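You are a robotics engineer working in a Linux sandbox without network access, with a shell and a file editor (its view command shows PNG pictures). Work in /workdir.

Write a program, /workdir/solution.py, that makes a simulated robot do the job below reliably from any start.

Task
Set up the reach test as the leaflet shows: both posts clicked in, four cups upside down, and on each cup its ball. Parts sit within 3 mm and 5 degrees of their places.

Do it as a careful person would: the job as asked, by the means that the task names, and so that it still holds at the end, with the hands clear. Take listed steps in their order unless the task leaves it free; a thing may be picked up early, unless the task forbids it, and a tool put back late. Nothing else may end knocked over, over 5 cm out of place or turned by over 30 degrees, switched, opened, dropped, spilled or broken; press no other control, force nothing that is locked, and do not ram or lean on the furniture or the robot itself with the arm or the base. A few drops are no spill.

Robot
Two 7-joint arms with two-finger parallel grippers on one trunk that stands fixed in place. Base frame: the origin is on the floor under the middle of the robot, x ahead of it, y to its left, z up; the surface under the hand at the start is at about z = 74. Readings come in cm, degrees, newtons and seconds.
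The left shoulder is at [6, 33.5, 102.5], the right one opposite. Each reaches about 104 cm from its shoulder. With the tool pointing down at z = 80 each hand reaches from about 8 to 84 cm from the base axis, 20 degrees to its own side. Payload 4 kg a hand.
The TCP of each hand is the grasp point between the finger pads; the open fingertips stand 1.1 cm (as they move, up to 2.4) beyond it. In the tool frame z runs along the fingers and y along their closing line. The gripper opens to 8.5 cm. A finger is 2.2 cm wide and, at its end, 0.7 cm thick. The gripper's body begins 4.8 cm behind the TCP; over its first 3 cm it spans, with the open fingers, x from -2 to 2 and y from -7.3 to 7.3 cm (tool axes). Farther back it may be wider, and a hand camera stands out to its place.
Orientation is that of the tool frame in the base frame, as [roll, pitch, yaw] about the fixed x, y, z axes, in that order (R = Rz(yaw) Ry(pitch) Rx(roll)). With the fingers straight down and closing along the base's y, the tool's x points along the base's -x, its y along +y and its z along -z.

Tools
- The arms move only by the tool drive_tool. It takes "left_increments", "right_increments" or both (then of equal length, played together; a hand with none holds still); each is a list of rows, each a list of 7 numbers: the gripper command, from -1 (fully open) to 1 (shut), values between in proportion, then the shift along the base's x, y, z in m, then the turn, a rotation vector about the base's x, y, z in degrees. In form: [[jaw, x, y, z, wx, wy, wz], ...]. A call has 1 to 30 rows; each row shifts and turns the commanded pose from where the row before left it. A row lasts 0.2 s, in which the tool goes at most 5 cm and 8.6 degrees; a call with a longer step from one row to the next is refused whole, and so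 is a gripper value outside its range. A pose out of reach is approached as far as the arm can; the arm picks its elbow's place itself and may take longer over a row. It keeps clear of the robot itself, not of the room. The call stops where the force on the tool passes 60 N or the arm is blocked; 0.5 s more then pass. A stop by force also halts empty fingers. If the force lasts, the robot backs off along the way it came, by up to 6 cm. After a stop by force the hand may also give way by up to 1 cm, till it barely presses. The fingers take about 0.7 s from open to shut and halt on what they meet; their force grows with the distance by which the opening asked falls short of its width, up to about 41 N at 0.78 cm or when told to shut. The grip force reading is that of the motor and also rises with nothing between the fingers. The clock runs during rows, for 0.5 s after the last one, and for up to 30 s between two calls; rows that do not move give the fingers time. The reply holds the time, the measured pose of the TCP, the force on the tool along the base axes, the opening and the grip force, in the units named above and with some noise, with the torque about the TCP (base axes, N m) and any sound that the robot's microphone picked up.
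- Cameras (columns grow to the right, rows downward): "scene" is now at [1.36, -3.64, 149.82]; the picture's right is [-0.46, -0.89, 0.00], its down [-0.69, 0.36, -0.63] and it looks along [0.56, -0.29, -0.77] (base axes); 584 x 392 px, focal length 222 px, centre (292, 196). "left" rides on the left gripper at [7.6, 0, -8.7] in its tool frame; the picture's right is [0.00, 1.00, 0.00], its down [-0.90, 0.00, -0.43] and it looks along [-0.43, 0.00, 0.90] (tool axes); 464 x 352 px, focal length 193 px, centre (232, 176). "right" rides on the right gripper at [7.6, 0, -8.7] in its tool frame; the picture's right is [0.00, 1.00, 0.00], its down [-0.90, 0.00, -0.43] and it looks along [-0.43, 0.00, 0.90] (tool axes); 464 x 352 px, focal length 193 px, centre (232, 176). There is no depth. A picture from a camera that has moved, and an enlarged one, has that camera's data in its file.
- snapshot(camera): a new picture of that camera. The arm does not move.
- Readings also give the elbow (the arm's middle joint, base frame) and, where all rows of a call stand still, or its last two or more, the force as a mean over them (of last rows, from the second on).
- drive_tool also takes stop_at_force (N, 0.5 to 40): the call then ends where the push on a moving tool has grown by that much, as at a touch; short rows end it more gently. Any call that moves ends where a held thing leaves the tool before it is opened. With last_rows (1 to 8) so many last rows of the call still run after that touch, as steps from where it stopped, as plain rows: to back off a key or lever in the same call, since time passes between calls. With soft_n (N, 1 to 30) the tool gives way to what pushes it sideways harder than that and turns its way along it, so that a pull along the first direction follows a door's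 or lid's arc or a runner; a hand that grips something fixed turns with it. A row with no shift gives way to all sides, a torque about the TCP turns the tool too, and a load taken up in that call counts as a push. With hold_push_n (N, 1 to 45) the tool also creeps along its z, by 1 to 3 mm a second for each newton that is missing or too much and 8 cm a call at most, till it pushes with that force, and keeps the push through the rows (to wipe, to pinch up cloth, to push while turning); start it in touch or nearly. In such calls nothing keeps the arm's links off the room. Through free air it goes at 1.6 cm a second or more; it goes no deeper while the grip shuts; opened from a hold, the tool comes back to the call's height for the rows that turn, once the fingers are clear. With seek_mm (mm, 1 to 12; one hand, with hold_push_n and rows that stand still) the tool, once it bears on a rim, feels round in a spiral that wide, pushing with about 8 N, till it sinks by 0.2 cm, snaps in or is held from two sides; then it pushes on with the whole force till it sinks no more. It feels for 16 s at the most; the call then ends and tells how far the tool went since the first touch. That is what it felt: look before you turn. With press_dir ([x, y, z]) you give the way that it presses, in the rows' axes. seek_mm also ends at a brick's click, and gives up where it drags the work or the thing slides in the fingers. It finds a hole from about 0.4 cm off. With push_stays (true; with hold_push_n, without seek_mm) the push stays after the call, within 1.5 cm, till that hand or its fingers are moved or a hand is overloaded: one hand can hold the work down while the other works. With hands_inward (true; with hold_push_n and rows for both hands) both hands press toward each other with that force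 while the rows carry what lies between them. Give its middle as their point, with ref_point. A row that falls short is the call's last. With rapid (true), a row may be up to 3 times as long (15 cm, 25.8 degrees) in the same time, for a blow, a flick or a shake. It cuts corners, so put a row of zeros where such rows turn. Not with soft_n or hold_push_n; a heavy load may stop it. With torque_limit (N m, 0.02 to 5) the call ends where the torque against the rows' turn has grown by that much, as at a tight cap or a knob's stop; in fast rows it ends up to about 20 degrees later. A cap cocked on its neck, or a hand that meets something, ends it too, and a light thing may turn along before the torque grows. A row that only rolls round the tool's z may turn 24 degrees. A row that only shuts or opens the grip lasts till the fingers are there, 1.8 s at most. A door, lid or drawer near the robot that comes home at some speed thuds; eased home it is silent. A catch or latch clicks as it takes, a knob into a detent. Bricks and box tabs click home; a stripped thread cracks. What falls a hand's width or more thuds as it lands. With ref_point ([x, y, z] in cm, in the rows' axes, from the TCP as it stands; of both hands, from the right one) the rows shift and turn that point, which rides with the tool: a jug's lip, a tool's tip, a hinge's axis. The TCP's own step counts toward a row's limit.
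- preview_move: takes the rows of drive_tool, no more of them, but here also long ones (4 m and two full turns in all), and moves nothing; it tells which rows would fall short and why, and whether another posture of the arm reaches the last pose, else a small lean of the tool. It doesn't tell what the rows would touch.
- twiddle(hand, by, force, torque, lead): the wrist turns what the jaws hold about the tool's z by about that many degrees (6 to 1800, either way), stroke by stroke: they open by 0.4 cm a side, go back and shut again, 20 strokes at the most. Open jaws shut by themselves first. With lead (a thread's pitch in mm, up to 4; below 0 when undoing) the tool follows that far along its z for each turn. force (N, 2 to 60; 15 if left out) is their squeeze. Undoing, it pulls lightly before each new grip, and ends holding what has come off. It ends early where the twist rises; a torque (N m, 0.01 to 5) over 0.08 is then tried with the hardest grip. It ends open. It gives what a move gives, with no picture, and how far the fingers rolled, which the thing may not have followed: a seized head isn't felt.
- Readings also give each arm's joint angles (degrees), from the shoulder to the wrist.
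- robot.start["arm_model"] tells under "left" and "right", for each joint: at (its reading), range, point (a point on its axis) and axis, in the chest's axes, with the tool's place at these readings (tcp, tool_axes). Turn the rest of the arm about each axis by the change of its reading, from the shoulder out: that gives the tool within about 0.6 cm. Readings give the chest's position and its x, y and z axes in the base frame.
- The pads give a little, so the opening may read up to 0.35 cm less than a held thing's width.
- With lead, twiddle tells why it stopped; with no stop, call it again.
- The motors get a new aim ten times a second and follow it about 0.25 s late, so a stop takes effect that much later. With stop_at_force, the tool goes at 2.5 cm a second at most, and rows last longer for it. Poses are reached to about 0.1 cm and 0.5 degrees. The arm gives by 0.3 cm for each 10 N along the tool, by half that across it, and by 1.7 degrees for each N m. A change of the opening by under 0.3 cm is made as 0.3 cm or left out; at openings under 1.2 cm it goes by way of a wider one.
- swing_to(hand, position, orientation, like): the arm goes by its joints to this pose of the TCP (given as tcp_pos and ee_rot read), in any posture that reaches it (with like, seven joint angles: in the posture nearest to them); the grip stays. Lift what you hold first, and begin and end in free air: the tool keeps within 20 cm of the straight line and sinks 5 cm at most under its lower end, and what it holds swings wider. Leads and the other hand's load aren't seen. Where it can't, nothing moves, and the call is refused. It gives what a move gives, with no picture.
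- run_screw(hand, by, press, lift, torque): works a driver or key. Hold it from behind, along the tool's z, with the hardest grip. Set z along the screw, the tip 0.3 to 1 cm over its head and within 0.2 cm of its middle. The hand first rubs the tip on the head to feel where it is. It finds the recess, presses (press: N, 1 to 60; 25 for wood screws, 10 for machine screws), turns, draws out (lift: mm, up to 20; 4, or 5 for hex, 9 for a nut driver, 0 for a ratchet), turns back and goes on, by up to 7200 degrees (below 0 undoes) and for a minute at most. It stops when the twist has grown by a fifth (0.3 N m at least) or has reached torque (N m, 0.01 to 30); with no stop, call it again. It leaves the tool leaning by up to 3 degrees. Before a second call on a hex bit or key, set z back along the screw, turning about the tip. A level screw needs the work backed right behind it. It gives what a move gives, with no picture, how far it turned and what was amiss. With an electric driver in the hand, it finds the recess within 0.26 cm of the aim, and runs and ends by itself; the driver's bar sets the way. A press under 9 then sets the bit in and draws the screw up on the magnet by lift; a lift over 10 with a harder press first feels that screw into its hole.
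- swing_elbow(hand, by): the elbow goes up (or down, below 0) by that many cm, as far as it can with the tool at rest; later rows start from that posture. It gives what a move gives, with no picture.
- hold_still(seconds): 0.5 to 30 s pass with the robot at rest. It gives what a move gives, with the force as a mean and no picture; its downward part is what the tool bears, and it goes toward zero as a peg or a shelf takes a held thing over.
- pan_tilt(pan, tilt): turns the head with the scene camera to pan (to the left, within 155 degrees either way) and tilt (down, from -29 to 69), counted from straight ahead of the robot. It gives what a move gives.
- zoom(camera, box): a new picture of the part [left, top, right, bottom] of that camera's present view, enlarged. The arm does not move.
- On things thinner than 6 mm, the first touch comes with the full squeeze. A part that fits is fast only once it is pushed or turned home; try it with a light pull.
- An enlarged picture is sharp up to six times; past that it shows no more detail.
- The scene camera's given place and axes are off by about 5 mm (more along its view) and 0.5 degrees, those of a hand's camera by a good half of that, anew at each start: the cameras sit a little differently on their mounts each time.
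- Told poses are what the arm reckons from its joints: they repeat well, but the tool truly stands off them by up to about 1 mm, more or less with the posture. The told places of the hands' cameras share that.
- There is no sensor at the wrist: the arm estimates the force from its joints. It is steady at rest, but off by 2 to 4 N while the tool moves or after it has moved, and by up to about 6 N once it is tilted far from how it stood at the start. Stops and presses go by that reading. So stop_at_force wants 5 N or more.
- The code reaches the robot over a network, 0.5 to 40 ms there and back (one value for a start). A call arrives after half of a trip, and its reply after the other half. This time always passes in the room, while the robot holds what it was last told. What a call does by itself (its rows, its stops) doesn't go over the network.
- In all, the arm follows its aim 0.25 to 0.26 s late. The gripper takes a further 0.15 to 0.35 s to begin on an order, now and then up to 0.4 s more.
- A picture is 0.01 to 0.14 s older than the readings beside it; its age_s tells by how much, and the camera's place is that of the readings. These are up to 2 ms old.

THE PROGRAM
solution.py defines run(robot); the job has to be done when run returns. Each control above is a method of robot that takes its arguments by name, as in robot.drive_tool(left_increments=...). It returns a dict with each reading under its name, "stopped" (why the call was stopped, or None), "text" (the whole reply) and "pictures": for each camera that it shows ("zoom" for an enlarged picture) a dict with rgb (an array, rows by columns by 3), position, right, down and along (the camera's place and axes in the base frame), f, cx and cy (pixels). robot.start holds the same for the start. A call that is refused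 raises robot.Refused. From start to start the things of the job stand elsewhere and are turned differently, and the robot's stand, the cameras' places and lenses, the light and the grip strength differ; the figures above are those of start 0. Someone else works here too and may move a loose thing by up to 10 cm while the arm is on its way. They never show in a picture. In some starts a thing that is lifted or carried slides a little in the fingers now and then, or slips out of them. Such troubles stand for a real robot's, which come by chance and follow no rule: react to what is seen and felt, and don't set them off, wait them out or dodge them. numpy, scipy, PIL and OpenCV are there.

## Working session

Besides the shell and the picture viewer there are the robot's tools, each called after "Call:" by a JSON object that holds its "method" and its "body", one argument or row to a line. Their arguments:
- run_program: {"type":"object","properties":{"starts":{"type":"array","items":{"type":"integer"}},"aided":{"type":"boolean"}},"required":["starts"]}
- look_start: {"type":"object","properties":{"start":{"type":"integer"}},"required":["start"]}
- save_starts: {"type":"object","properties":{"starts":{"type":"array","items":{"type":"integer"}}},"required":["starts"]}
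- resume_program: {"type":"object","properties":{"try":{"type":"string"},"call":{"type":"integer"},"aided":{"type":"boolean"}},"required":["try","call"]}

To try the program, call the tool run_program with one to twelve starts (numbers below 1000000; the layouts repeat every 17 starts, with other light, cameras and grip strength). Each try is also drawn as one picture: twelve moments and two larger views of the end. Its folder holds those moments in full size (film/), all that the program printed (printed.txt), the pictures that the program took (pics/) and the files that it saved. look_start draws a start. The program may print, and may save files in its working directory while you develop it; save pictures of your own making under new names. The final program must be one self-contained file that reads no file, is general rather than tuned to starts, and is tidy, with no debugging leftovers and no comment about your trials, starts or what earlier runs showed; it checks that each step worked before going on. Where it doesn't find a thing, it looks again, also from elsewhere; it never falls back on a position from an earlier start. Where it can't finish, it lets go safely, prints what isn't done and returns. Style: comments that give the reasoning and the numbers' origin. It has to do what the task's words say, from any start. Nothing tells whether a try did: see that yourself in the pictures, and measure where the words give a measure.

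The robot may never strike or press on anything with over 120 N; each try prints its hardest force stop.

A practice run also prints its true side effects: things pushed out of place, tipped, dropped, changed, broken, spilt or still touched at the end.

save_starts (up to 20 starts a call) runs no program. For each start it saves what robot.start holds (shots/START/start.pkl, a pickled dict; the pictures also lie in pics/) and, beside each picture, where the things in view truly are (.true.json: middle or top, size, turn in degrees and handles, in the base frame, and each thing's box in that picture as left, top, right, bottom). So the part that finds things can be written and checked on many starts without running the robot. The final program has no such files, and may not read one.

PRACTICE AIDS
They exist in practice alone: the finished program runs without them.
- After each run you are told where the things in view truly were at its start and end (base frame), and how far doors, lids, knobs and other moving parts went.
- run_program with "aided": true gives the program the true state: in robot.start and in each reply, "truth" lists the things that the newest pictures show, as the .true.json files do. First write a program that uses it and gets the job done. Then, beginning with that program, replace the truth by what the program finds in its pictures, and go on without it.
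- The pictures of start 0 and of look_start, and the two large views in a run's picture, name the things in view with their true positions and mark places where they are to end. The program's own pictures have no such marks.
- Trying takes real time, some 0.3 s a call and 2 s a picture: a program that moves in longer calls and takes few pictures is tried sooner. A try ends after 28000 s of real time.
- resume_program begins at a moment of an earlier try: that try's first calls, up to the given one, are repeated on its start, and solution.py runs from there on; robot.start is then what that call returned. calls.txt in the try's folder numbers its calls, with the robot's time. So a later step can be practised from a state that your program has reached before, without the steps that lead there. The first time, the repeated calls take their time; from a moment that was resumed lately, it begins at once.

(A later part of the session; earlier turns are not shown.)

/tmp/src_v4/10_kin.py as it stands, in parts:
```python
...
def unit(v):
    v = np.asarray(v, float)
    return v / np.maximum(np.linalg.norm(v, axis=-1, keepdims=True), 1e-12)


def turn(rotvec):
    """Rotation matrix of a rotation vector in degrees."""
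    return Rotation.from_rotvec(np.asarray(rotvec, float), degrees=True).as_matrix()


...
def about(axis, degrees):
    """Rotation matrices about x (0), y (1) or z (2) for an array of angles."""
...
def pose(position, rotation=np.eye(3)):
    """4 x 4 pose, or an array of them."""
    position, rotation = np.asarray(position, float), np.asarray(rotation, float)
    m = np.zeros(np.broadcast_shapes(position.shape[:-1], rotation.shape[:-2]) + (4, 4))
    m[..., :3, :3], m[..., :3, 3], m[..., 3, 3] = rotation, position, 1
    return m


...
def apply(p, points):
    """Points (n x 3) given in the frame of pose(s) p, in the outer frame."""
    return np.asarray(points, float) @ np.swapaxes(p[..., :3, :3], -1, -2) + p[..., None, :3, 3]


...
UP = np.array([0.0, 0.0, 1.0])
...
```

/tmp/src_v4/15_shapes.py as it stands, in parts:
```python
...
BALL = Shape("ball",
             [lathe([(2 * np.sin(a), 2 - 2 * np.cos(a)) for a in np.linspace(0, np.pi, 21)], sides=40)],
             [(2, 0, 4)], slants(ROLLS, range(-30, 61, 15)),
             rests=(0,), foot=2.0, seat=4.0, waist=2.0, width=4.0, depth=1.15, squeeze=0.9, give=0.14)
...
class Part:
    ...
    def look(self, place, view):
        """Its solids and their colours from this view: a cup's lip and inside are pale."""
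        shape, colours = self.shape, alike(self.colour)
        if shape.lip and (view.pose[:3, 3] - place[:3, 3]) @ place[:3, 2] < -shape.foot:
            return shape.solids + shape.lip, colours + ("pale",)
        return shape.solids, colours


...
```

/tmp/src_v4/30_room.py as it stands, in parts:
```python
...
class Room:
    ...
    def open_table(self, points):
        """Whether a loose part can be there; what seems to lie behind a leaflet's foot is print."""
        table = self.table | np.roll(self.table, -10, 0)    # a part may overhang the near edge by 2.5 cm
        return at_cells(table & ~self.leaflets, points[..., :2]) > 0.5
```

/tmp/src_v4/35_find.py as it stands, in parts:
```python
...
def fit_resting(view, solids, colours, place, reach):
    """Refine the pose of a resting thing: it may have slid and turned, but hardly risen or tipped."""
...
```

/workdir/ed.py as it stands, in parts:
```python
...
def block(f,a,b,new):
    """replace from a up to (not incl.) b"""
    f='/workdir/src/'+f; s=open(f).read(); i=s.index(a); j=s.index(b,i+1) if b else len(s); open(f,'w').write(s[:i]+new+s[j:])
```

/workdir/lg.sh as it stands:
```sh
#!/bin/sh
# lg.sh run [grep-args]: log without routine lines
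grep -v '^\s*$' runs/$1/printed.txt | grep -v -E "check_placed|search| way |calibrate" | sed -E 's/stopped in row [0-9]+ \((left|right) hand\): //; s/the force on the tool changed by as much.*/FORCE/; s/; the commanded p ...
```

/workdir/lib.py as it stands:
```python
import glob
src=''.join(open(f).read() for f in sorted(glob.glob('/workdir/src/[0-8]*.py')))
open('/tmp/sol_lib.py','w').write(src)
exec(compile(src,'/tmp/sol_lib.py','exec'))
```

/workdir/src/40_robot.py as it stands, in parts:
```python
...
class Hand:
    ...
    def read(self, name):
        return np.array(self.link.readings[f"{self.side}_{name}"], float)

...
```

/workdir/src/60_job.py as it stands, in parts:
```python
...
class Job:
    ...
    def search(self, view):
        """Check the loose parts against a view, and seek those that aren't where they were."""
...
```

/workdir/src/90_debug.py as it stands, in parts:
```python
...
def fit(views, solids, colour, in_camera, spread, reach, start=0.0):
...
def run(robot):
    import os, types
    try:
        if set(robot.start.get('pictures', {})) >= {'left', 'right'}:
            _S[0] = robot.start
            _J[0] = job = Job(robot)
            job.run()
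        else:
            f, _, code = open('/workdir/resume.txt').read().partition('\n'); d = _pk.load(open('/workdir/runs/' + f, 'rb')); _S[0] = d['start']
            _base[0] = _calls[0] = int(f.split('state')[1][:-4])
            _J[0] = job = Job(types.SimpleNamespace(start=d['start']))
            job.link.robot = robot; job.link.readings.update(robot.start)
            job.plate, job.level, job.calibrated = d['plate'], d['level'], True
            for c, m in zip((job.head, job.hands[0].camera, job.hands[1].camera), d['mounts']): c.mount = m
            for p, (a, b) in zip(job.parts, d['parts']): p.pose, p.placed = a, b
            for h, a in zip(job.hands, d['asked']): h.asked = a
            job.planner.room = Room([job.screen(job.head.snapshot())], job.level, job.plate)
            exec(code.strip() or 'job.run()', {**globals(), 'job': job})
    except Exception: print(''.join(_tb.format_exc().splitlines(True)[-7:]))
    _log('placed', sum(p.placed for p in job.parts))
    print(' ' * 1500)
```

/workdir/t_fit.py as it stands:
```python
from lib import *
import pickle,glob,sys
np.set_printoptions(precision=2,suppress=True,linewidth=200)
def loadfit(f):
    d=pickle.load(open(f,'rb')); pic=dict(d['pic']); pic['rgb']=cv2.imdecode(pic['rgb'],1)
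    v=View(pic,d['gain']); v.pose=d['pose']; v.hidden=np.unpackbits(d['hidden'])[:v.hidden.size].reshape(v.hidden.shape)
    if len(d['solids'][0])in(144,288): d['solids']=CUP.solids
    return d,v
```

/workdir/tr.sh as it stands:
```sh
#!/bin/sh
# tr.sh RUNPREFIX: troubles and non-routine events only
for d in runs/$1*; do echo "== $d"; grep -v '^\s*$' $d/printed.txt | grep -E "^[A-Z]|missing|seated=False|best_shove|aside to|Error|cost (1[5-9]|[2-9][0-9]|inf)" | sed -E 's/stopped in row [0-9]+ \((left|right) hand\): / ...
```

```bash
cd /workdir && sed -i "s/print(' ' \* 1500)/print('=' * 1100)/" src/90_debug.py && ./tr.sh 048 5; ./lg.sh 048_start224 | head -40; ls runs/048_start224 | grep state | tr '\n' ' '; cat pk.py | head -20
```

```text
== runs/048_start214
Tall post: no clear way.
The reach test is set up.
== runs/048_start215
[28 52s] choose tall post at [ 71.17 -43.12 76.74] tilt 77 seated=False cost 15.8 right [ 71.22 -43.01 77.27] roll -115 lean 13 sw 15 (1.1)
[39 82s] carry aside to [ 29.35 -22. 76.73] tilt 77 [ 29.48 -21.95 83.21] roll 180 lean 13 (0.7)
Yellow cup: it isn't between the fingers.
Yellow cup: the left arm's swing was stopped: stopped (left hand): the held thing left the tool
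The reach test is set up.
== runs/048_start216
[32 67s] choose tall post at [84.23 3.58 76.8 ] tilt 77 seated=True cost inf (1.1)
[32 67s] best_shove cost 4.0 right [79.82 -0.51 78.31] roll -0 lean 30 push [0. 4. 0.] (1.9)
[41 94s] choose tall post at [84.02 4.61 76.79] tilt 77 seated=False cost 14.2 left [83.77 4.68 77.27] roll -16 lean 28 sw 45 (1.0)
[55 124s] carry aside to [35.67 3.97 76.81] tilt 77 [35.73 4.26 83.2 ] roll -120 lean 28 (0.1)
[94 195s] choose short post at [ 76.55 -25.86 78.38] tilt 0 seated=False cost 11.6 right [ 76.41 -25.82 78.91] roll 166 lean -15 sw 0 (2.1)
== runs/048_start217
[29 55s] choose tall post at [ 70.45 -18.79 76.76] tilt 77 seated=True cost inf (1.5)
[29 55s] best_shove cost 16.1 right [ 67.41 -26.78 78.1 ] roll -15 lean 45 push [2.59 9.66 0. ] (1.9)
[40 92s] choose tall post at [ 73.82 -15.71 76.77] tilt 77 seated=False cost 11.3 right [ 73.81 -15.97 77.25] roll 87 lean 28 sw 0 (1.1)
[54 120s] carry aside to [39.35 6. 76.77] tilt 77 [39.69 6.05 83.16] roll 180 lean 28 (0.0)
The reach test is set up.
== runs/048_start218
[31 65s] choose tall post at [47.73 -3.03 76.74] tilt 77 seated=False cost 13.6 right [43.02 -1.88 76.55] roll -14 lean 43 sw -15 (1.3)
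[40 93s] carry aside to [35.97 -8.32 76.75] tilt 102 [39.93 -6.07 84.67] roll -150 lean 18 (0.1)
The reach test is set up.
== runs/048_start219
The reach test is set up.
== runs/048_start220
[28 53s] choose tall post at [46.79 -0.12 76.76] tilt 77 seated=True cost inf (0.9)
[28 53s] best_shove cost 7.7 right [47.79 2.47 78.28] roll -30 lean 30 push [-4. -6.93 -0. ] (3.1)
Tall post: the left arm's swing was stopped: stopped (left hand): the held thing left the tool
Tall post: it isn't seen in the hand.
[68 147s] carry aside to [37.68 -1.97 76.78] tilt 77 [37.54 -1.9 83.3 ] roll 120 lean -14 (0.1)
== runs/048_start221
[28 52s] choose tall post at [ 69.5 -16.65 76.73] tilt 77 seated=False cost 12.2 right [ 69.31 -16.49 77.22] roll -40 lean 28 sw 0 (1.5)
[39 81s] carry aside to [ 27.97 -23.68 76.74] tilt 77 [ 28.16 -23.78 83.25] roll 150 lean 29 (0.1)
The reach test is set up.
== runs/048_start222
[29 54s] choose tall post at [ 72.59 -25.49 76.59] tilt 77 seated=False cost 11.6 right [ 72.38 -25.64 77.08] roll 35 lean 28 sw 15 (1.3)
[43 89s] carry aside to [35.35 -2. 76.62] tilt 77 [35.59 -1.87 83.1 ] roll 180 lean 28 (0.0)
The reach test is set up.
== runs/048_start223
The reach test is set up.
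== runs/048_start224
[29 54s] choose tall post at [ 78.94 -21.16 76.64] tilt 77 seated=False cost 11.1 right [ 78.7 -21.25 77.12] roll 20 lean 28 sw 30 (1.3)
[42 92s] carry aside to [ 37.97 -13.68 76.65] tilt 77 [ 38.22 -13.85 83.05] roll 150 lean 28 (0.1)
Tall post: the left hand ended 4.2 cm short (the arm was blocked (hand on something outside)
Putting the tall post aside: the left hand ended 3.0 cm short (the arm was blocked (hand on something outside)
[88 190s] choose tall post at [ 64.91 -30.4 76.66] tilt 77 seated=False cost 21.3 right [ 65.01 -30.16 77.14] roll -114 lean 28 sw 0 (1.0)
== runs/048_start225
[31 57s] choose tall post at [ 66.02 -17.48 76.68] tilt 77 seated=True cost inf (0.9)
[31 57s] best_shove cost 14.4 left [62.78 -8.95 78.02] roll 15 lean 45 push [ 2.07 -7.73 -0. ] (1.7)
The reach test is set up.
[29 54s] choose tall post at [ 78.94 -21.16 76.64] tilt 77 seated=False cost 11.1 right [ 78.7 -21.25 77.12] roll 20 lean 28 sw 30 (1.3)
[30 63s] grip 6.98 -> 7.05 F 0.0 (0.0)
[35 78s] fit#3 follow blue x=[ 0.03 -0.03 0. 0.05 0.13 0.3 ] sup=0.97 vis=1.00
[38 82s] fit#4 pick blue x=[-0.05 -0.03 0.02 -0.18 -0.36 -0.06] sup=0.93 vis=1.00
[39 84s] grip 0.00 -> 5.36 F 32.0 (0.0)
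[42 92s] carry aside to [ 37.97 -13.68 76.65] tilt 77 [ 38.22 -13.85 83.05] roll 150 lean 28 (0.1)
[43 92s] fit#5 measure_held blue x=[ 0.15 -0.06 -0.12 0.2 -0.73 0.07 0. ] sup=0.94 vis=0.85
[45 95s] drive_tool right z 77.09 F [-1.3, -2.0, 2.6] stopped: None []
[50 107s] choose tall post at [ 37.94 -13.63 76.69] tilt 77 seated=True cost 6.9 left [ 37.8 -13.55 77.22] roll 150 lean -17 sw 30 (0.0)
[55 120s] fit#6 follow blue x=[-0.07 -0.03 0.03 0.57 0.09 -0.05] sup=0.99 vis=1.00
[58 124s] fit#7 pick blue x=[ 0.06 -0.03 0. -0.05 -0.01 -0.06] sup=0.94 vis=1.00
[59 126s] grip 0.00 -> 5.36 F 31.2 (0.0)
[65 137s] fit#8 measure_held blue x=[ 0.03 -0.08 -0.01 1.24 -6.8 1.59 0. ] sup=0.99 vis=0.89
[65 137s] fit#9 seat_offset blue x=[-0.07 0.01 0.01] sup=1.00 vis=1.00
[69 139s] fit#10 measure_held blue x=[ 0.03 0.02 -0.03 0.59 0.02 0.49 0. ] sup=0.99 vis=0.89
[69 139s] fit#11 seat_offset blue x=[-0.09 -0.01 0.03] sup=1.00 vis=1.00
[72 143s] drive_tool left z 84.3 F [-0.3, 1.0, -1.4] stopped: FORCE
[73 159s] drive_tool left z 83.5 F [0.3, 0.9, -0.3] stopped: it sank and bears again, or is held from two sides
[74 161s] drive_tool left z 83.41 F [-4.5, 6.1, 18.8] stopped: None []
[75 164s] drive_tool left z 83.19 F [-4.4, 6.0, 26.9] stopped: None []
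[76 166s] drive_tool left z 77.91 F [2.8, 0.8, -1.7] stopped: the held thing left the tool
[77 168s] drive_tool left z 77.93 F [5.6, -0.6, -3.3] stopped: the arm was blocked (hand on something outside)
Tall post: the left hand ended 4.2 cm short (the arm was blocked (hand on something outside)
[80 172s] drive_tool left z 77.96 F [3.6, -0.5, -5.3] stopped: the arm was blocked (hand on something outside)
Putting the tall post aside: the left hand ended 3.0 cm short (the arm was blocked (hand on something outside)
[81 173s] drive_tool left z 77.96 F [2.8, 2.2, -1.8] stopped: FORCE
[88 190s] choose tall post at [ 64.91 -30.4 76.66] tilt 77 seated=False cost 21.3 right [ 65.01 -30.16 77.14] roll -114 lean 28 sw 0 (1.0)
[91 197s] fit#12 follow blue x=[-0.25 -0.78 -0.03 1.3 -0.09 22.31] sup=0.28 vis=0.80
[92 197s] choose tall post at [ 64.97 -30.16 76.65] tilt 77 seated=True cost 9.3 right [ 64.98 -29.99 77.18] roll 89 lean -17 sw 0 (0.0)
[97 208s] fit#13 follow blue x=[ 0.06 0.15 0.01 -0. -0.02 -0.06] sup=0.14 vis=1.00
[98 208s] choose tall post at [ 64.93 -29.68 76.68] tilt 77 seated=True cost 9.6 right [ 64.92 -29.85 77.21] roll -94 lean -17 sw 0 (0.0)
[105 224s] fit#14 follow blue x=[ 0.06 -0.39 0.04 0.7 0.11 1.82] sup=0.41 vis=0.81
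[106 224s] choose tall post at [ 64.74 -30.75 76.68] tilt 77 seated=True cost 10.1 right [ 64.73 -30.91 77.2 ] roll -95 lean -17 sw 0 (0.0)
[109 226s] fit#15 follow blue x=[0.2 0.05 0.13 1.66 0.35 2.07] sup=0.47 vis=0.83
Tall post: it isn't seen in one place twice.
[114 232s] choose tall post at [ 64.8 -30.58 76.68] tilt 77 seated=True cost 11.6 right [ 64.79 -30.74 77.2 ] roll -94 lean -17 sw 0 (0.0)
[117 237s] fit#16 follow blue x=[ 0.16 -0.08 0.11 1.94 0.3 1.86] sup=0.47 vis=0.83
[118 237s] choose tall post at [ 64.85 -30.57 76.69] tilt 77 seated=True cost 9.9 right [ 64.84 -30.74 77.21] roll -94 lean -17 sw 0 (0.0)
[121 239s] fit#17 follow blue x=[ 0.11 -0.09 0.09 1.82 0.33 1.33] sup=0.46 vis=0.84
[122 239s] choose tall post at [ 64.81 -30.6 76.68] tilt 77 seated=True cost 11.1 right [ 64.8 -30.76 77.21] roll -94 lean -17 sw 0 (0.0)
state114.pkl state134.pkl state154.pkl state174.pkl state194.pkl state214.pkl state234.pkl state261.pkl state29.pkl state292.pkl state312.pkl state336.pkl state50.pkl state6.pkl state88.pkl import sys,glob
from dev import *
# usage: pk.py ncols scale run:n,n,n ...
ims=[];labs=[]
for a in sys.argv[3:]:
    r,ns=a.split(':')
    for n in ns.split(','):
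        f=glob.glob(f'runs/{r}/f{int(n):03d}_*.jpg')[0]; im=np.array(Image.open(f).convert('RGB')); s=float(sys.argv[2])*464/im.shape[1]
        ims.append(cv2.resize(im,None,fx=s,fy=s,interpolation=cv2.INTER_AREA)); labs.append(r.split('start')[-1]+':'+os.path.basename(f)[1:-4])
sheet(ims,int(sys.argv[1]),labels=labs)
```

```bash
cd /workdir && python pk.py 3 1.0 048_start224:8,10,11,12,13,15 && sed -n 69,90p runs/048_start224/calls.txt | cut -c1-260; ls runs/048_start224/film
```

```text
69 139.1 s zoom
70 139.9 s drive_tool
71 141.0 s drive_tool
72 142.9 s drive_tool
73 158.9 s drive_tool
74 161.4 s drive_tool
75 163.9 s drive_tool
76 166.4 s drive_tool
77 168.0 s drive_tool
78 169.3 s drive_tool
79 170.2 s drive_tool
80 171.6 s drive_tool
81 172.8 s drive_tool
82 173.9 s drive_tool
83 176.8 s drive_tool
84 180.1 s swing_to
85 183.4 s swing_to
86 186.7 s swing_to
87 190.0 s swing_to
88 190.0 s zoom
89 192.7 s drive_tool
90 197.1 s swing_to
00_0s.png
01_17s.png
02_43s.png
03_71s.png
04_95s.png
05_126s.png
06_180s.png
07_230s.png
08_286s.png
09_377s.png
10_470s.png
11_554s.png
```

View /workdir/v/a.png

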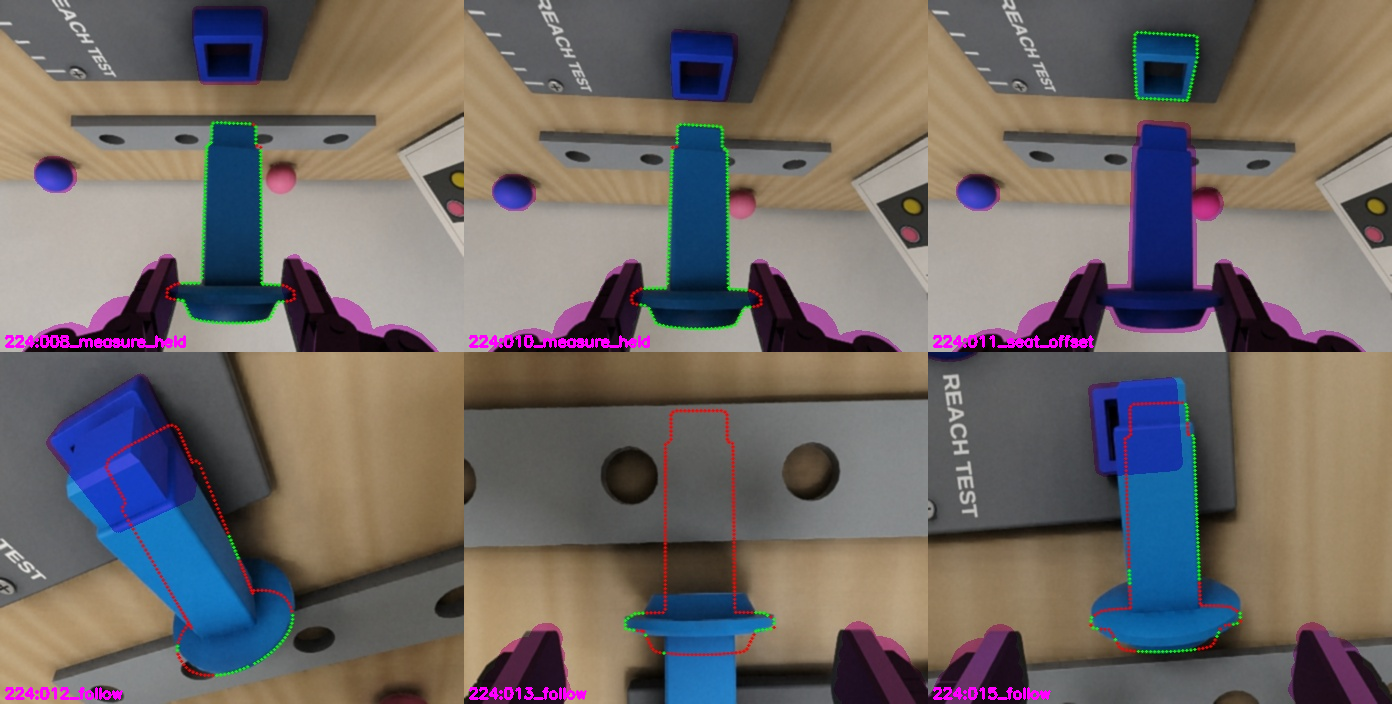

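```bash
cd /workdir && python - <<'E'
import glob,re
for d in sorted(glob.glob('runs/04[178]*')):
    L=open(d+'/printed.txt').read().split('\n')
    out=[];cur=None
    for l in L:
        if 'seat_offset blue' in l and cur is None and name and 'post' in name: cur=[name[0]]
        if ' choose ' in l:
            name=' '.join(l.split('choose ')[1].split()[:2])
            if cur: out.append(' '.join(cur)); cur=None
        m=re.search(r'drive_tool \w+ z ([\d.]+) F \[(.*?)\] stopped: (.*)',l)
        if m and cur is not None:
            z=m.group(1); fz=float(m.group(2).split(',')[2]); s=m.group(3)
            cur.append(f"{z}/{fz:.0f}"+('!' if 'snap' in s else 'S' if 'sank' in s else '' if 'None' in s else 'f'))
    print(d[5:].replace('_start',':'),' | '.join(out)[:200])
E
./lg.sh 048_start220 | sed -n 5,30p; ./lg.sh 048_start214 | sed -n 1,14p
```

```text
041:200 t 83.27/19! 83.27/1f 83.27/-2f | s 80.07/20 79.98/28! 79.98/1f 79.98/0f
041:201 t 82.95/20! 82.97/-0f 82.98/-4f | s 79.79/19! 79.78/0f 79.79/-1f
041:202 t 83.43/20 83.36/27! 83.36/6f 83.36/2f | s 80.04/20 79.91/28! 79.91/2f 79.91/0f
041:203 t 83.01/19! 83.01/1f 83.02/1f | s 79.95/21 79.85/28! 79.85/3f 79.85/1f
041:204 t 83.27/19 83.19/27! 83.2/2f 83.21/0f | s 80.05/20 79.95/26! 79.95/1f 79.95/-1f
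041:205 
047:206 t 83.12/19! 83.11/-0f 83.12/1f | s 80.02/19! 80.02/0f 80.02/-1f
047:207 t 83.04/19 82.97/28! 82.95/2f 82.96/-2f | s 80.07/19 79.99/27! 79.99/2f 80.0/0f
047:208 t 83.29/19 83.19/27! 83.18/0f 83.18/1f | s 79.81/19! 79.81/-1f 79.81/-3f
047:209 t 83.21/20 83.12/28! 83.14/1f 83.15/0f | s 80.1/20 80.01/28! 80.01/0f 80.02/-0f
047:210 t 83.02/20! 83.03/0f 83.04/-1f | s 79.84/19! 79.84/-1f 79.85/-1f
047:211 t 83.32/20! 83.32/2f 83.32/1f | s 79.98/19 79.87/28! 79.87/-0f 79.87/-2f
047:212 t 83.0/19! 82.99/2f 83.0/-0f | s 79.97/19! 79.97/0f 79.98/-0f
047:213 t 83.51/19! 83.52/0f 83.52/-0f | s 80.02/21! 80.02/2f 80.02/1f
048:214 t 83.12/20! 83.13/-1f 83.15/-4f | s 79.95/20! 79.95/-0f 79.95/-3f
048:215 t 84.28/1f 84.24/8 83.0/20! 83.01/0f 83.02/-2f | s 80.09/19 80.01/29! 80.01/0f 80.01/1f
048:216 t 83.26/20! 83.27/0f 83.28/-3f | s 80.03/20 79.94/27! 79.95/2f 79.95/-0f
048:217 t 83.02/19! 83.03/2f 83.04/2f | s 80.08/19 80.01/27! 80.01/3f 80.01/1f
048:218 t 83.03/20! 83.02/-3f 83.03/-8f | s 80.2/20 80.06/27! 80.08/3f 80.08/1f
048:219 t 83.29/20! 83.29/1f 83.29/-2f | s 80.82/3f 80.63/1! 80.63/2f 80.63/1f
048:220 t 83.12/19! 83.13/2f 83.14/-1f | s 80.04/19 79.95/29! 79.95/2f 79.95/0f
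048:221 t 84.13/0f 84.06/6 82.79/20! 82.81/0f 82.82/-1f | s 80.13/20 80.0/28! 80.0/1f 80.01/-1f
048:222 t 83.02/18! 83.02/0f 83.03/-3f | s 79.94/19 79.86/27! 79.87/3f 79.87/-1f
048:223 t 83.24/20! 83.24/-2f 83.25/-4f | s 80.14/18 80.0/28! 80.0/1f 80.0/0f
048:224 t 84.3/-1f 83.5/-0S 83.41/19 83.19/27 77.91/-2f 77.93/-3f 77.96/-5f 77.96/-2f
048:225 t 83.37/20 83.29/28! 83.29/2f 83.29/0f | s 80.0/20 79.91/28! 79.91/3f 79.91/3f
[39 87s] fit#3 follow blue x=[ 0.09 -0.12 0.11 0.71 -0.72 -0.07] sup=1.00 vis=1.00
[42 91s] fit#4 pick blue x=[-0.04 -0.04 -0.01 0.07 0.16 0.07] sup=0.98 vis=1.00
[43 93s] grip 0.00 -> 5.36 F 41.7 (0.0)
[45 97s] swing_to left z 84.84 F [-0.3, 1.4, -0.2] stopped: stopped (left hand): the held thing left the tool
Tall post: the left arm's swing was stopped: stopped (left hand): the held thing left the tool
[47 100s] grip 1.60 -> 1.6 F 0.1 (0.0)
[50 108s] choose tall post at [43.13 -9.7 76.77] tilt 77 seated=True cost 8.3 left [43.03 -9.57 77.29] roll 125 lean -17 sw 30 (0.1)
[54 119s] fit#5 follow blue x=[ 0.24 0.01 0.13 -3.19 0.9 0.8 ] sup=0.55 vis=1.00
[57 123s] fit#6 pick blue x=[-0.02 -0.16 0.05 -0.68 1.21 0.58] sup=0.63 vis=1.00
[58 125s] grip 0.00 -> 5.28 F 41.5 (0.0)
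[64 135s] fit#7 measure_held blue x=[ 0.02 0.02 0.07 -5.14 -0.39 -1.57 0. ] sup=0.54 vis=0.89
[64 135s] fit#8 measure_held blue x=[ 0.8 0.3 -0.84 2.96 -5.73 1.75 0. ] sup=0.43 vis=0.88
Tall post: it isn't seen in the hand.
[68 147s] carry aside to [37.68 -1.97 76.78] tilt 77 [37.54 -1.9 83.3 ] roll 120 lean -14 (0.1)
[70 151s] drive_tool left z 77.64 F [1.1, 0.9, 3.5] stopped: FORCE
[77 166s] choose tall post at [39.07 -1.37 76.78] tilt 77 seated=True cost 9.3 left [39.01 -1.22 77.3 ] roll 113 lean -17 sw 45 (0.0)
[82 178s] fit#9 follow blue x=[ 0.13 -0.12 0.1 0.97 0.01 0.16] sup=0.99 vis=1.00
[85 182s] fit#10 pick blue x=[ 0.02 -0.08 -0.02 -0.08 0.26 0.03] sup=0.97 vis=1.00
[86 184s] grip 0.00 -> 5.36 F 41.1 (0.0)
[92 194s] fit#11 measure_held blue x=[-0.03 0.08 0.16 -0.46 0.24 -0.73 0. ] sup=0.95 vis=0.91
[92 194s] fit#12 seat_offset blue x=[-0.03 0.12 -0.08] sup=0.97 vis=1.00
[96 200s] drive_tool left z 83.12 F [-1.3, 5.8, 18.7] stopped: None ['heard: snap']
[97 201s] drive_tool left z 83.13 F [1.1, 2.0, 2.4] stopped: FORCE
[98 203s] drive_tool left z 83.14 F [1.0, 1.8, -0.8] stopped: FORCE
[104 212s] choose short post at [70.94 -2.66 78.36] tilt 0 seated=True cost 3.8 right [70.69 -2.55 78.84] roll -23 lean 30 sw 0 (0.1)
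[107 218s] fit#14 follow blue x=[-0.03 0.03 -0.05 -0.14 -0.11 9.84] sup=0.99 vis=1.00
[28 51s] choose tall post at [ 35.5 -19.75 76.73] tilt 77 seated=True cost 10.7 left [ 35.49 -19.91 77.25] roll -90 lean -17 sw 15 (0.1)
Tall post: no clear way.
[30 60s] choose tall post at [ 35.5 -19.75 76.73] tilt 77 seated=True cost 11.3 left [ 35.49 -19.91 77.25] roll -90 lean -17 sw 15 (0.1)
[38 82s] fit#3 follow blue x=[ 0.07 0.14 0.1 -0.46 -0.04 -0.19] sup=1.00 vis=1.00
[41 86s] fit#4 pick blue x=[ 0.01 0.03 -0.01 0.18 0.1 -0. ] sup=0.95 vis=1.00
[42 88s] grip 0.00 -> 5.36 F 36.9 (0.0)
[47 98s] fit#5 measure_held blue x=[-0.07 -0.04 0.07 0.04 -0. 0.13 0. ] sup=0.97 vis=0.90
[47 98s] fit#6 seat_offset blue x=[ 0.04 0.05 -0.04] sup=1.00 vis=1.00
[51 105s] drive_tool left z 83.12 F [-5.2, 6.9, 20.2] stopped: None ['heard: snap']
[52 106s] drive_tool left z 83.13 F [-0.4, 2.0, -0.7] stopped: FORCE
[53 107s] drive_tool left z 83.15 F [0.3, 2.6, -4.1] stopped: FORCE
[59 120s] choose short post at [67.45 -4.6 78.31] tilt 0 seated=True cost 3.9 right [67.18 -4.57 78.79] roll -7 lean 30 sw -15 (0.2)
[60 122s] grip 6.98 -> 7.05 F 0.2 (0.0)
[62 126s] fit#8 follow blue x=[0. 0. 0. 0. 0. 0.] sup=0.00 vis=1.00
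```

```bash
cd /workdir && python pk.py 4 0.9 048_start220:5,6,7,8 && for r in 215 221; do ./lg.sh 048_start$r | grep -B3 -A6 -m1 -E "z 84.(28|13)" | cut -c1-190; done; grep -h -A0 -E "drive_tool \w+ z (84.24|84.06|80.63)" runs/048_start2{15,21,19}/printed.txt | cut -c1-220 | head -4
```

```text
[57 118s] grip 0.00 -> 5.36 F 37.5 (0.0)
[65 132s] fit#8 measure_held blue x=[-0.14 0.02 0.12 -0.22 -0.14 -0.59 0. ] sup=0.92 vis=0.91
[65 132s] fit#9 seat_offset blue x=[-0.08 0.02 0. ] sup=1.00 vis=1.00
[68 136s] drive_tool left z 84.28 F [0.7, 0.0, 0.7] stopped: FORCE
[69 153s] drive_tool left z 84.24 F [2.0, -2.5, 7.9] stopped: None ['the left tool went since the first touch: [-0.11, 0.16, -0.04]']
[72 154s] fit#10 measure_held blue x=[ 0.06 0.04 -0.06 -0.15 6.96 -0.21 0. ] sup=1.00 vis=0.86
[72 154s] fit#11 seat_offset blue x=[-0.07 0.03 -0.03] sup=1.00 vis=0.76
[74 156s] fit#12 measure_held blue x=[-0.05 -0.03 0.01 -0.12 0.04 -0.17 0. ] sup=1.00 vis=0.87
[74 156s] fit#13 seat_offset blue x=[-0.1 -0. 0. ] sup=1.00 vis=0.72
[78 162s] drive_tool left z 83.0 F [-3.0, 6.2, 20.3] stopped: None ['heard: snap']
[65 129s] fit#9 seat_offset blue x=[ 0.13 0.19 -0.25] sup=1.00 vis=1.00
[67 130s] fit#10 measure_held blue x=[-0.09 0.01 0.03 0.02 -0.42 -0.06 0. ] sup=0.91 vis=0.91
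[67 130s] fit#11 seat_offset blue x=[ 0.12 0.17 -0.22] sup=1.00 vis=1.00
[70 134s] drive_tool left z 84.13 F [0.0, 1.0, 0.5] stopped: FORCE
[71 151s] drive_tool left z 84.06 F [0.5, -2.4, 5.5] stopped: None ['the left tool went since the first touch: [-0.12, 0.06, -0.05]']
[74 153s] fit#12 measure_held blue x=[ 0.06 -0.01 -0.11 -0.24 6.59 -0.73 0. ] sup=0.99 vis=0.88
[74 153s] fit#13 seat_offset blue x=[ 0.12 0.17 -0.2 ] sup=1.00 vis=1.00
[78 156s] fit#14 measure_held blue x=[ 0. -0. -0. -0.09 0.08 0.04 0. ] sup=0.98 vis=0.89
[78 156s] fit#15 seat_offset blue x=[ 0.12 0.15 -0.27] sup=1.00 vis=1.00
[82 162s] drive_tool left z 82.79 F [-6.7, 7.9, 19.5] stopped: None ['heard: snap']
[69 153s]     drive_tool left z 84.24 F [2.0, -2.5, 7.9] stopped: None ['the left tool went since the first touch: [-0.11, 0.16, -0.04]']
--
[71 151s]     drive_tool left z 84.06 F [0.5, -2.4, 5.5] stopped: None ['the left tool went since the first touch: [-0.12, 0.06, -0.05]']
--
```

View /workdir/v/a.png

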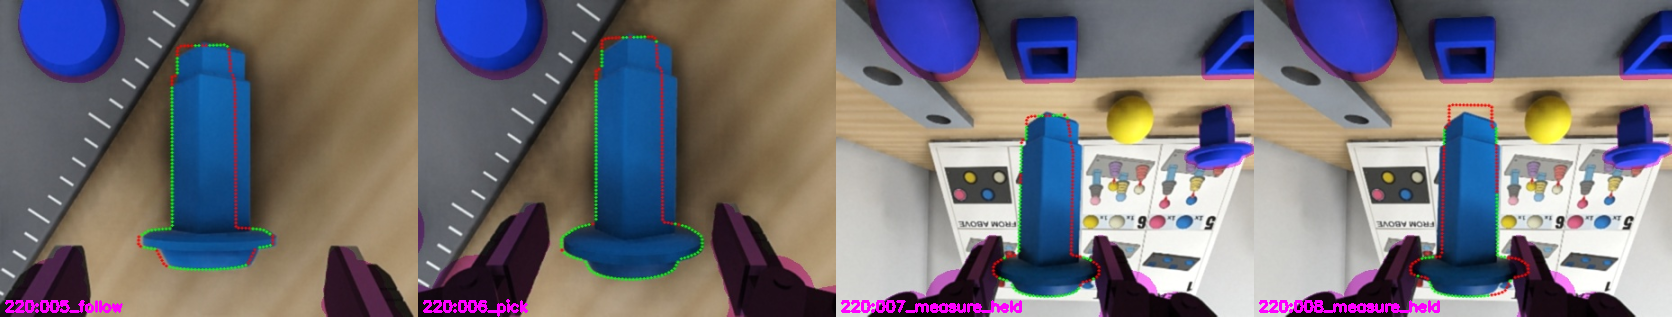

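```bash
cd /workdir && cat t_held.py | head -40; cat dev.py | head -60; python pk.py 3 1.2 048_start215:8,10 048_start221:8,10,12 048_start214:5
```

```text
from t_white import *
import lib
def cases(pat,kind):
    for run in sorted(glob.glob('runs/'+pat)):
        prev=None
        for l in open(run+'/printed.txt'):
            if 'best_picking' in l: name=l.split('best_picking')[1].split(' at ')[0].strip()
            m=re.search(r'fit#(\d+) (\w+)',l)
            if not m: continue
            if m[2]=='measure_held' and prev=='pick' and kind in name: yield run,int(m[1]),name
            prev=m[2]
def go(d,v,colour,k,solids=None,reach=.4):
    F=d['first']; # camera<-tool @ diag @ before
    U,S,Vt=np.linalg.svd(F[:3,:3]); k0=S[2]; y=U[:,2]; y=y*np.sign(y[0]); Rr=U@Vt
    T=pose(np.linalg.inv(CAMERA)[:3,3],CAMERA[:3,:3].T)  # approx tool in camera
    B=pose(F[:3,3],Rr); 
    def cam(x):
        kk=k0 if k=='k0' else (1+x[6] if k=='free' else k)
        P=pose(B[:3,3]+T[:3,:3]@x[:3], T[:3,:3]@turn(x[3:6])@T[:3,:3].T@B[:3,:3])
        P[:3,:3]=(np.eye(3)+(kk-1)*np.outer(y,y))@P[:3,:3]; return P
    x,s,vis=fit([v],solids or d['solids'],colour,lambda x,view:cam(x),np.array([1,.25,1,10,15,10,.15])*reach,reach)
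    return x,s,vis,k0,cam(x)
if __name__=='__main__':
  C=[(r,n,name,*loadfit(f'{r}/f{n:03d}.pkl')) for r,n,name in cases(sys.argv[1],sys.argv[2])]
  for col in ('own','white'):
    for k in (1,'k0','free'):
        X=np.array([np.r_[(r:=go(d,v,d['colour'] if col=='own' else col,k))[0],r[1],r[3]] for _,_,_,d,v in C])
        print(col,k,len(X),'median',np.round(np.median(X,0),3),'mad',np.round(1.5*np.median(abs(X-np.median(X,0)),0),2))
import pickle,json,glob,os,numpy as np,cv2
from PIL import Image
def start(i): return pickle.load(open(f'/workdir/shots/{i}/start.pkl','rb'))
def loadpic(path):
    d=json.load(open(path.replace('.png','.json')))
    p={k:(np.array(v) if isinstance(v,list) else v) for k,v in d.items()}
    p['rgb']=np.array(Image.open(path).convert('RGB')); return p
def proj(p,X):
    d=np.asarray(X,float)-p['position']; z=d@p['along']
    return np.stack([p['cx']+p['f']*(d@p['right'])/z, p['cy']+p['f']*(d@p['down'])/z],-1)
def back(p,u,v,z):
    r=p['along']+p['right']*(u-p['cx'])/p['f']+p['down']*(v-p['cy'])/p['f']
    return p['position']+r*(z-p['position'][2])/r[2]
def ortho(p,z,x0,x1,y0,y1,s,grid=10):
    xs=np.arange(x1,x0,-1/s); ys=np.arange(y1,y0,-1/s)
    X,Y=np.meshgrid(xs,ys,indexing='ij')
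    uv=(proj(p,np.stack([X,Y,np.full_like(X,z)],-1))-0.5).astype(np.float32)
    im=cv2.remap(p['rgb'],uv[...,0],uv[...,1],cv2.INTER_CUBIC)
    if grid:
        o=im.copy()
        for x in np.arange(np.ceil(x0/grid)*grid,x1,grid):
            r=int(round((x1-x)*s)); cv2.line(o,(0,r),(im.shape[1],r),(0,255,0),1); cv2.putText(im,f'{x:g}',(2,r-2),0,.35,(255,255,0))
        for y in np.arange(np.ceil(y0/grid)*grid,y1,grid):
            c=int(round((y1-y)*s)); cv2.line(o,(c,0),(c,im.shape[0]),(0,255,0),1); cv2.putText(im,f'{y:g}',(c+2,10),0,.35,(255,255,0))
        im=cv2.addWeighted(im,.7,o,.3,0)
    return im
def sheet(ims,n,path='/workdir/v/a.png',labels=None):
    h=max(i.shape[0] for i in ims); w=max(i.shape[1] for i in ims)
    W=np.zeros((h*((len(ims)+n-1)//n),w*n,3),np.uint8)
    for j,i in enumerate(ims):
        i=i.copy()
        if labels: cv2.putText(i,str(labels[j]),(4,i.shape[0]-6),0,.5,(255,0,255),2)
        W[h*(j//n):h*(j//n)+i.shape[0],w*(j%n):w*(j%n)+i.shape[1]]=i
    Image.fromarray(W).save(path)
```

View /workdir/v/a.png

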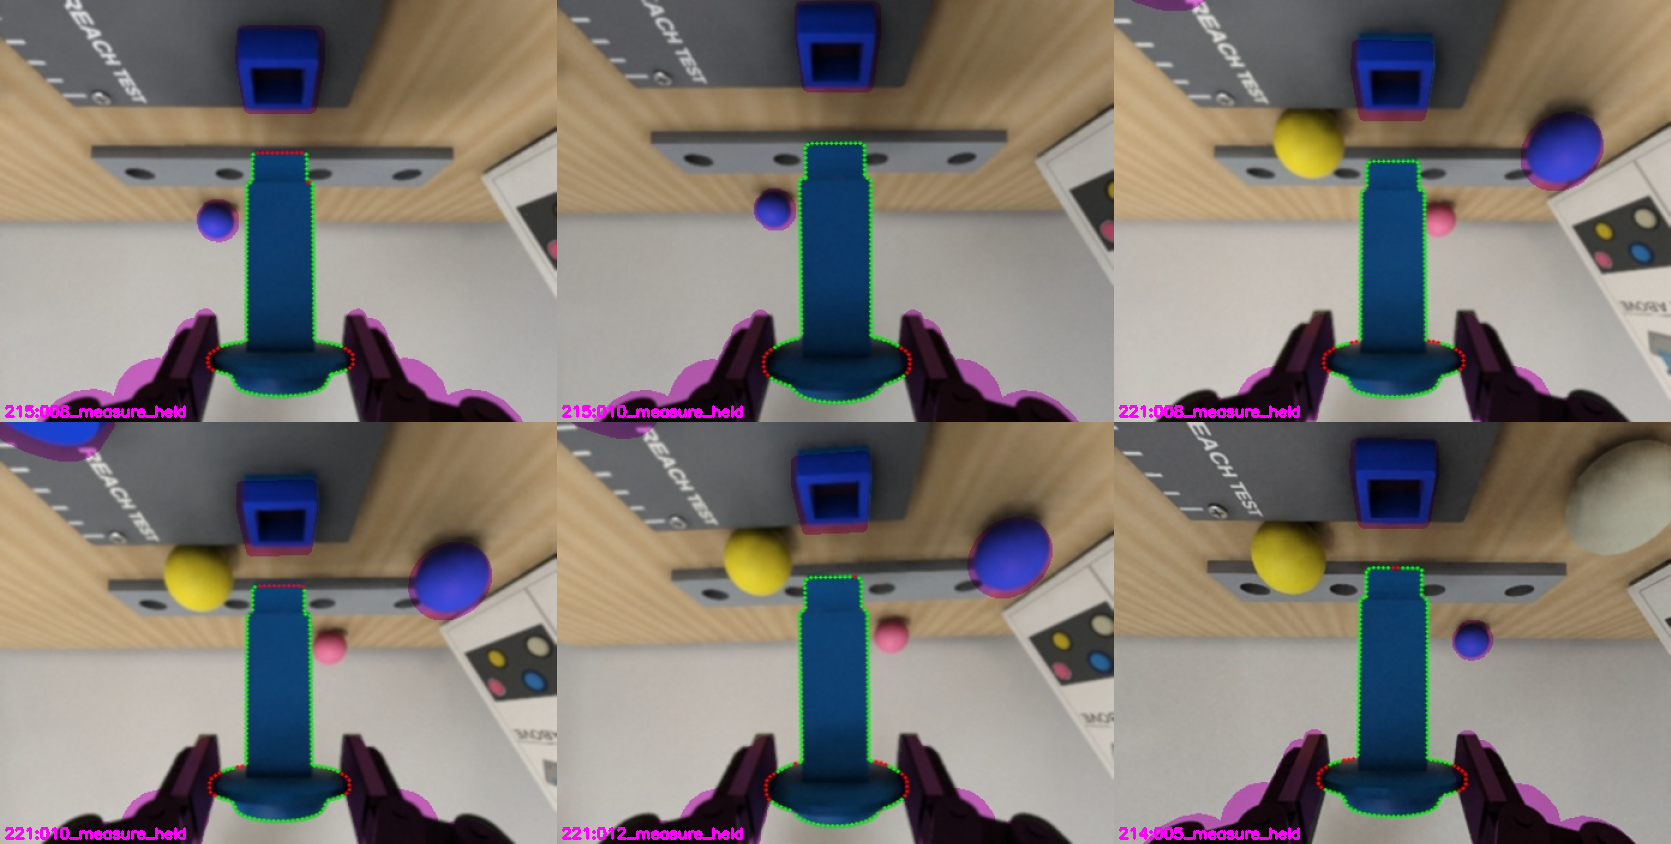

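```bash
cd /workdir && grep -n -A8 "^def loadfit" t_white.py lib.py t_fit.py 2>/dev/null | head -20; cat lib.py | head; cat t_state.py | head -30; python - <<'E'
from ed import *
block('35_find.py','def fit_resting','def find_plate','''def fit_resting(view, solids, colours, place, reach, propped=False):
    """Refine the pose of a resting thing: it may have slid and turned but, unless it is propped on
    something, hardly risen or tipped."""
    def moved(x):
        return pose(place[:3, 3] + x[:3], turn(x[3:]) @ place[:3, :3])

    rise, tip = (1, 12) if propped else (0.2 * reach, 2 * reach)
    x, support, visible = fit([view], solids, colours, lambda x, view: np.linalg.inv(view.pose) @ moved(x),
                              [reach, reach, rise, tip, tip, 15], reach)
    return moved(x), support, visible


def fit_fallen(view, part, results, level):
    """A part that fell may lie rolled, or propped on an edge. Where none of these results of
    fit_resting is good, try that from the first three; the freer fit has to be clearly better."""
    best = max(results, key=lambda result: result[1])
    if best[1] > 0.8 or part.shape is BALL:
        return best
    needed = max(best[1] + 0.15, 0.75)
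    rolls = (0, 30, -30) if part.shape.kind == "post" else (0,)
    for (place, _, _), tip, roll in product(results[:3], (0, 20, -20), rolls):
        start = pose(place[:3, 3], turn(tip * unit(np.cross(UP, place[:3, 2]))) @ place[:3, :3] @ about(2, roll))
        place, support, visible = fit_resting(view, *part.look(start, view), start, 1.0, propped=True)
        if support > needed and visible > 0.5 and -0.5 < apply(place, part.shape.hull)[:, 2].min() - level < 3:
            best, needed = (place, support, visible), support
    return best


''')
block('35_find.py','    results = [(0.0, None)]',None,'''    found, results = [(0.0, None)], []
    matches = [match for match in sorted(matches, key=lambda match: -match[0])[:6] if match[0] > 0.2]
    for score, place in matches:
        results.append(fit_resting(view, *part.look(place, view), place, 0.6))
    if matches:
        fallen = fit_fallen(view, part, results, room.level)
        if not any(fallen is result for result in results):
            results[0] = fallen
    for (score, _), (place, support, visible) in zip(matches, results):
        if score + support > 1 and visible > 0.35 and room.open_table(place[:3, 3]):
            found.append(((score + support) / 2, place))
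    return max(found, key=lambda result: result[0])
''')
E
```

```text
t_fit.py:4:def loadfit(f):
t_fit.py-5-    d=pickle.load(open(f,'rb')); pic=dict(d['pic']); pic['rgb']=cv2.imdecode(pic['rgb'],1)
t_fit.py-6-    v=View(pic,d['gain']); v.pose=d['pose']; v.hidden=np.unpackbits(d['hidden'])[:v.hidden.size].reshape(v.hidden.shape)
t_fit.py-7-    if len(d['solids'][0])in(144,288): d['solids']=CUP.solids
t_fit.py-8-    return d,v
import glob
src=''.join(open(f).read() for f in sorted(glob.glob('/workdir/src/[0-8]*.py')))
open('/tmp/sol_lib.py','w').write(src)
exec(compile(src,'/tmp/sol_lib.py','exec'))
import sys,time,types
from dev import *
from lib import *
np.set_printoptions(precision=1,suppress=True,linewidth=200)
def tl(T): return f'{T[:3,3]} r{np.degrees(np.arctan2(-T[0, 1], T[1, 1])):.0f} l{lean_of(T):.0f}'
def mock(run,zoom,state=None):
    st=pickle.load(open(f'{run}/state{state}.pkl' if state else sorted(glob.glob(run+'/state*.pkl'),key=lambda f:int(f.split('state')[1][:-4]))[-1],'rb'))
    class R:
        class Refused(Exception): pass
        start=st['start']
        def snapshot(s,camera): return {'pictures':{'scene':loadpic(sorted(glob.glob(f'{run}/pics/*_scene.png'))[-1])}}
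        def zoom(s,camera,box): return {'pictures':{'zoom':loadpic(f'{run}/pics/{zoom}_zoom.png')}}
        def swing_to(s,hand,position,orientation,like): return {hand+'_tcp_pos':position,hand+'_ee_rot':orientation,hand+'_joint angles':like,'stopped':None}
    j=Job(R()); j.plate,j.level,j.calibrated=st['plate'],st['level'],True
    for c,m in zip((j.head,j.hands[0].camera,j.hands[1].camera),st['mounts']): c.mount=m
    for p,(a,b) in zip(j.parts,st['parts']): p.pose,p.placed=a,b
    for h in j.hands:
        T=pose([52, 34 * h.outward, 114], about(2, 60 * h.outward) @ POINT_DOWN); h.swing(T,h.arm.inverse(T,0))
    j.check_placed=lambda:None
    j.survey(); return j
def play(j):
  for p in j.parts:
    if p.placed: continue
    if p.pose is None: print('  ',p.name,'missing'); p.pose,p.placed=p.goal(j.plate),True; continue
    out=f'   {p.name}'
    for k in range(5):
        t=time.time(); g=j.choose(p,False)
        out+=f' | t{angle(p.pose[:3,2],UP):.0f} c{g.cost:.0f}'
        if g.cost>50:
            g,push=j.planner.best_shove(p); out+=f' shove c{g.cost:.0f}'
```

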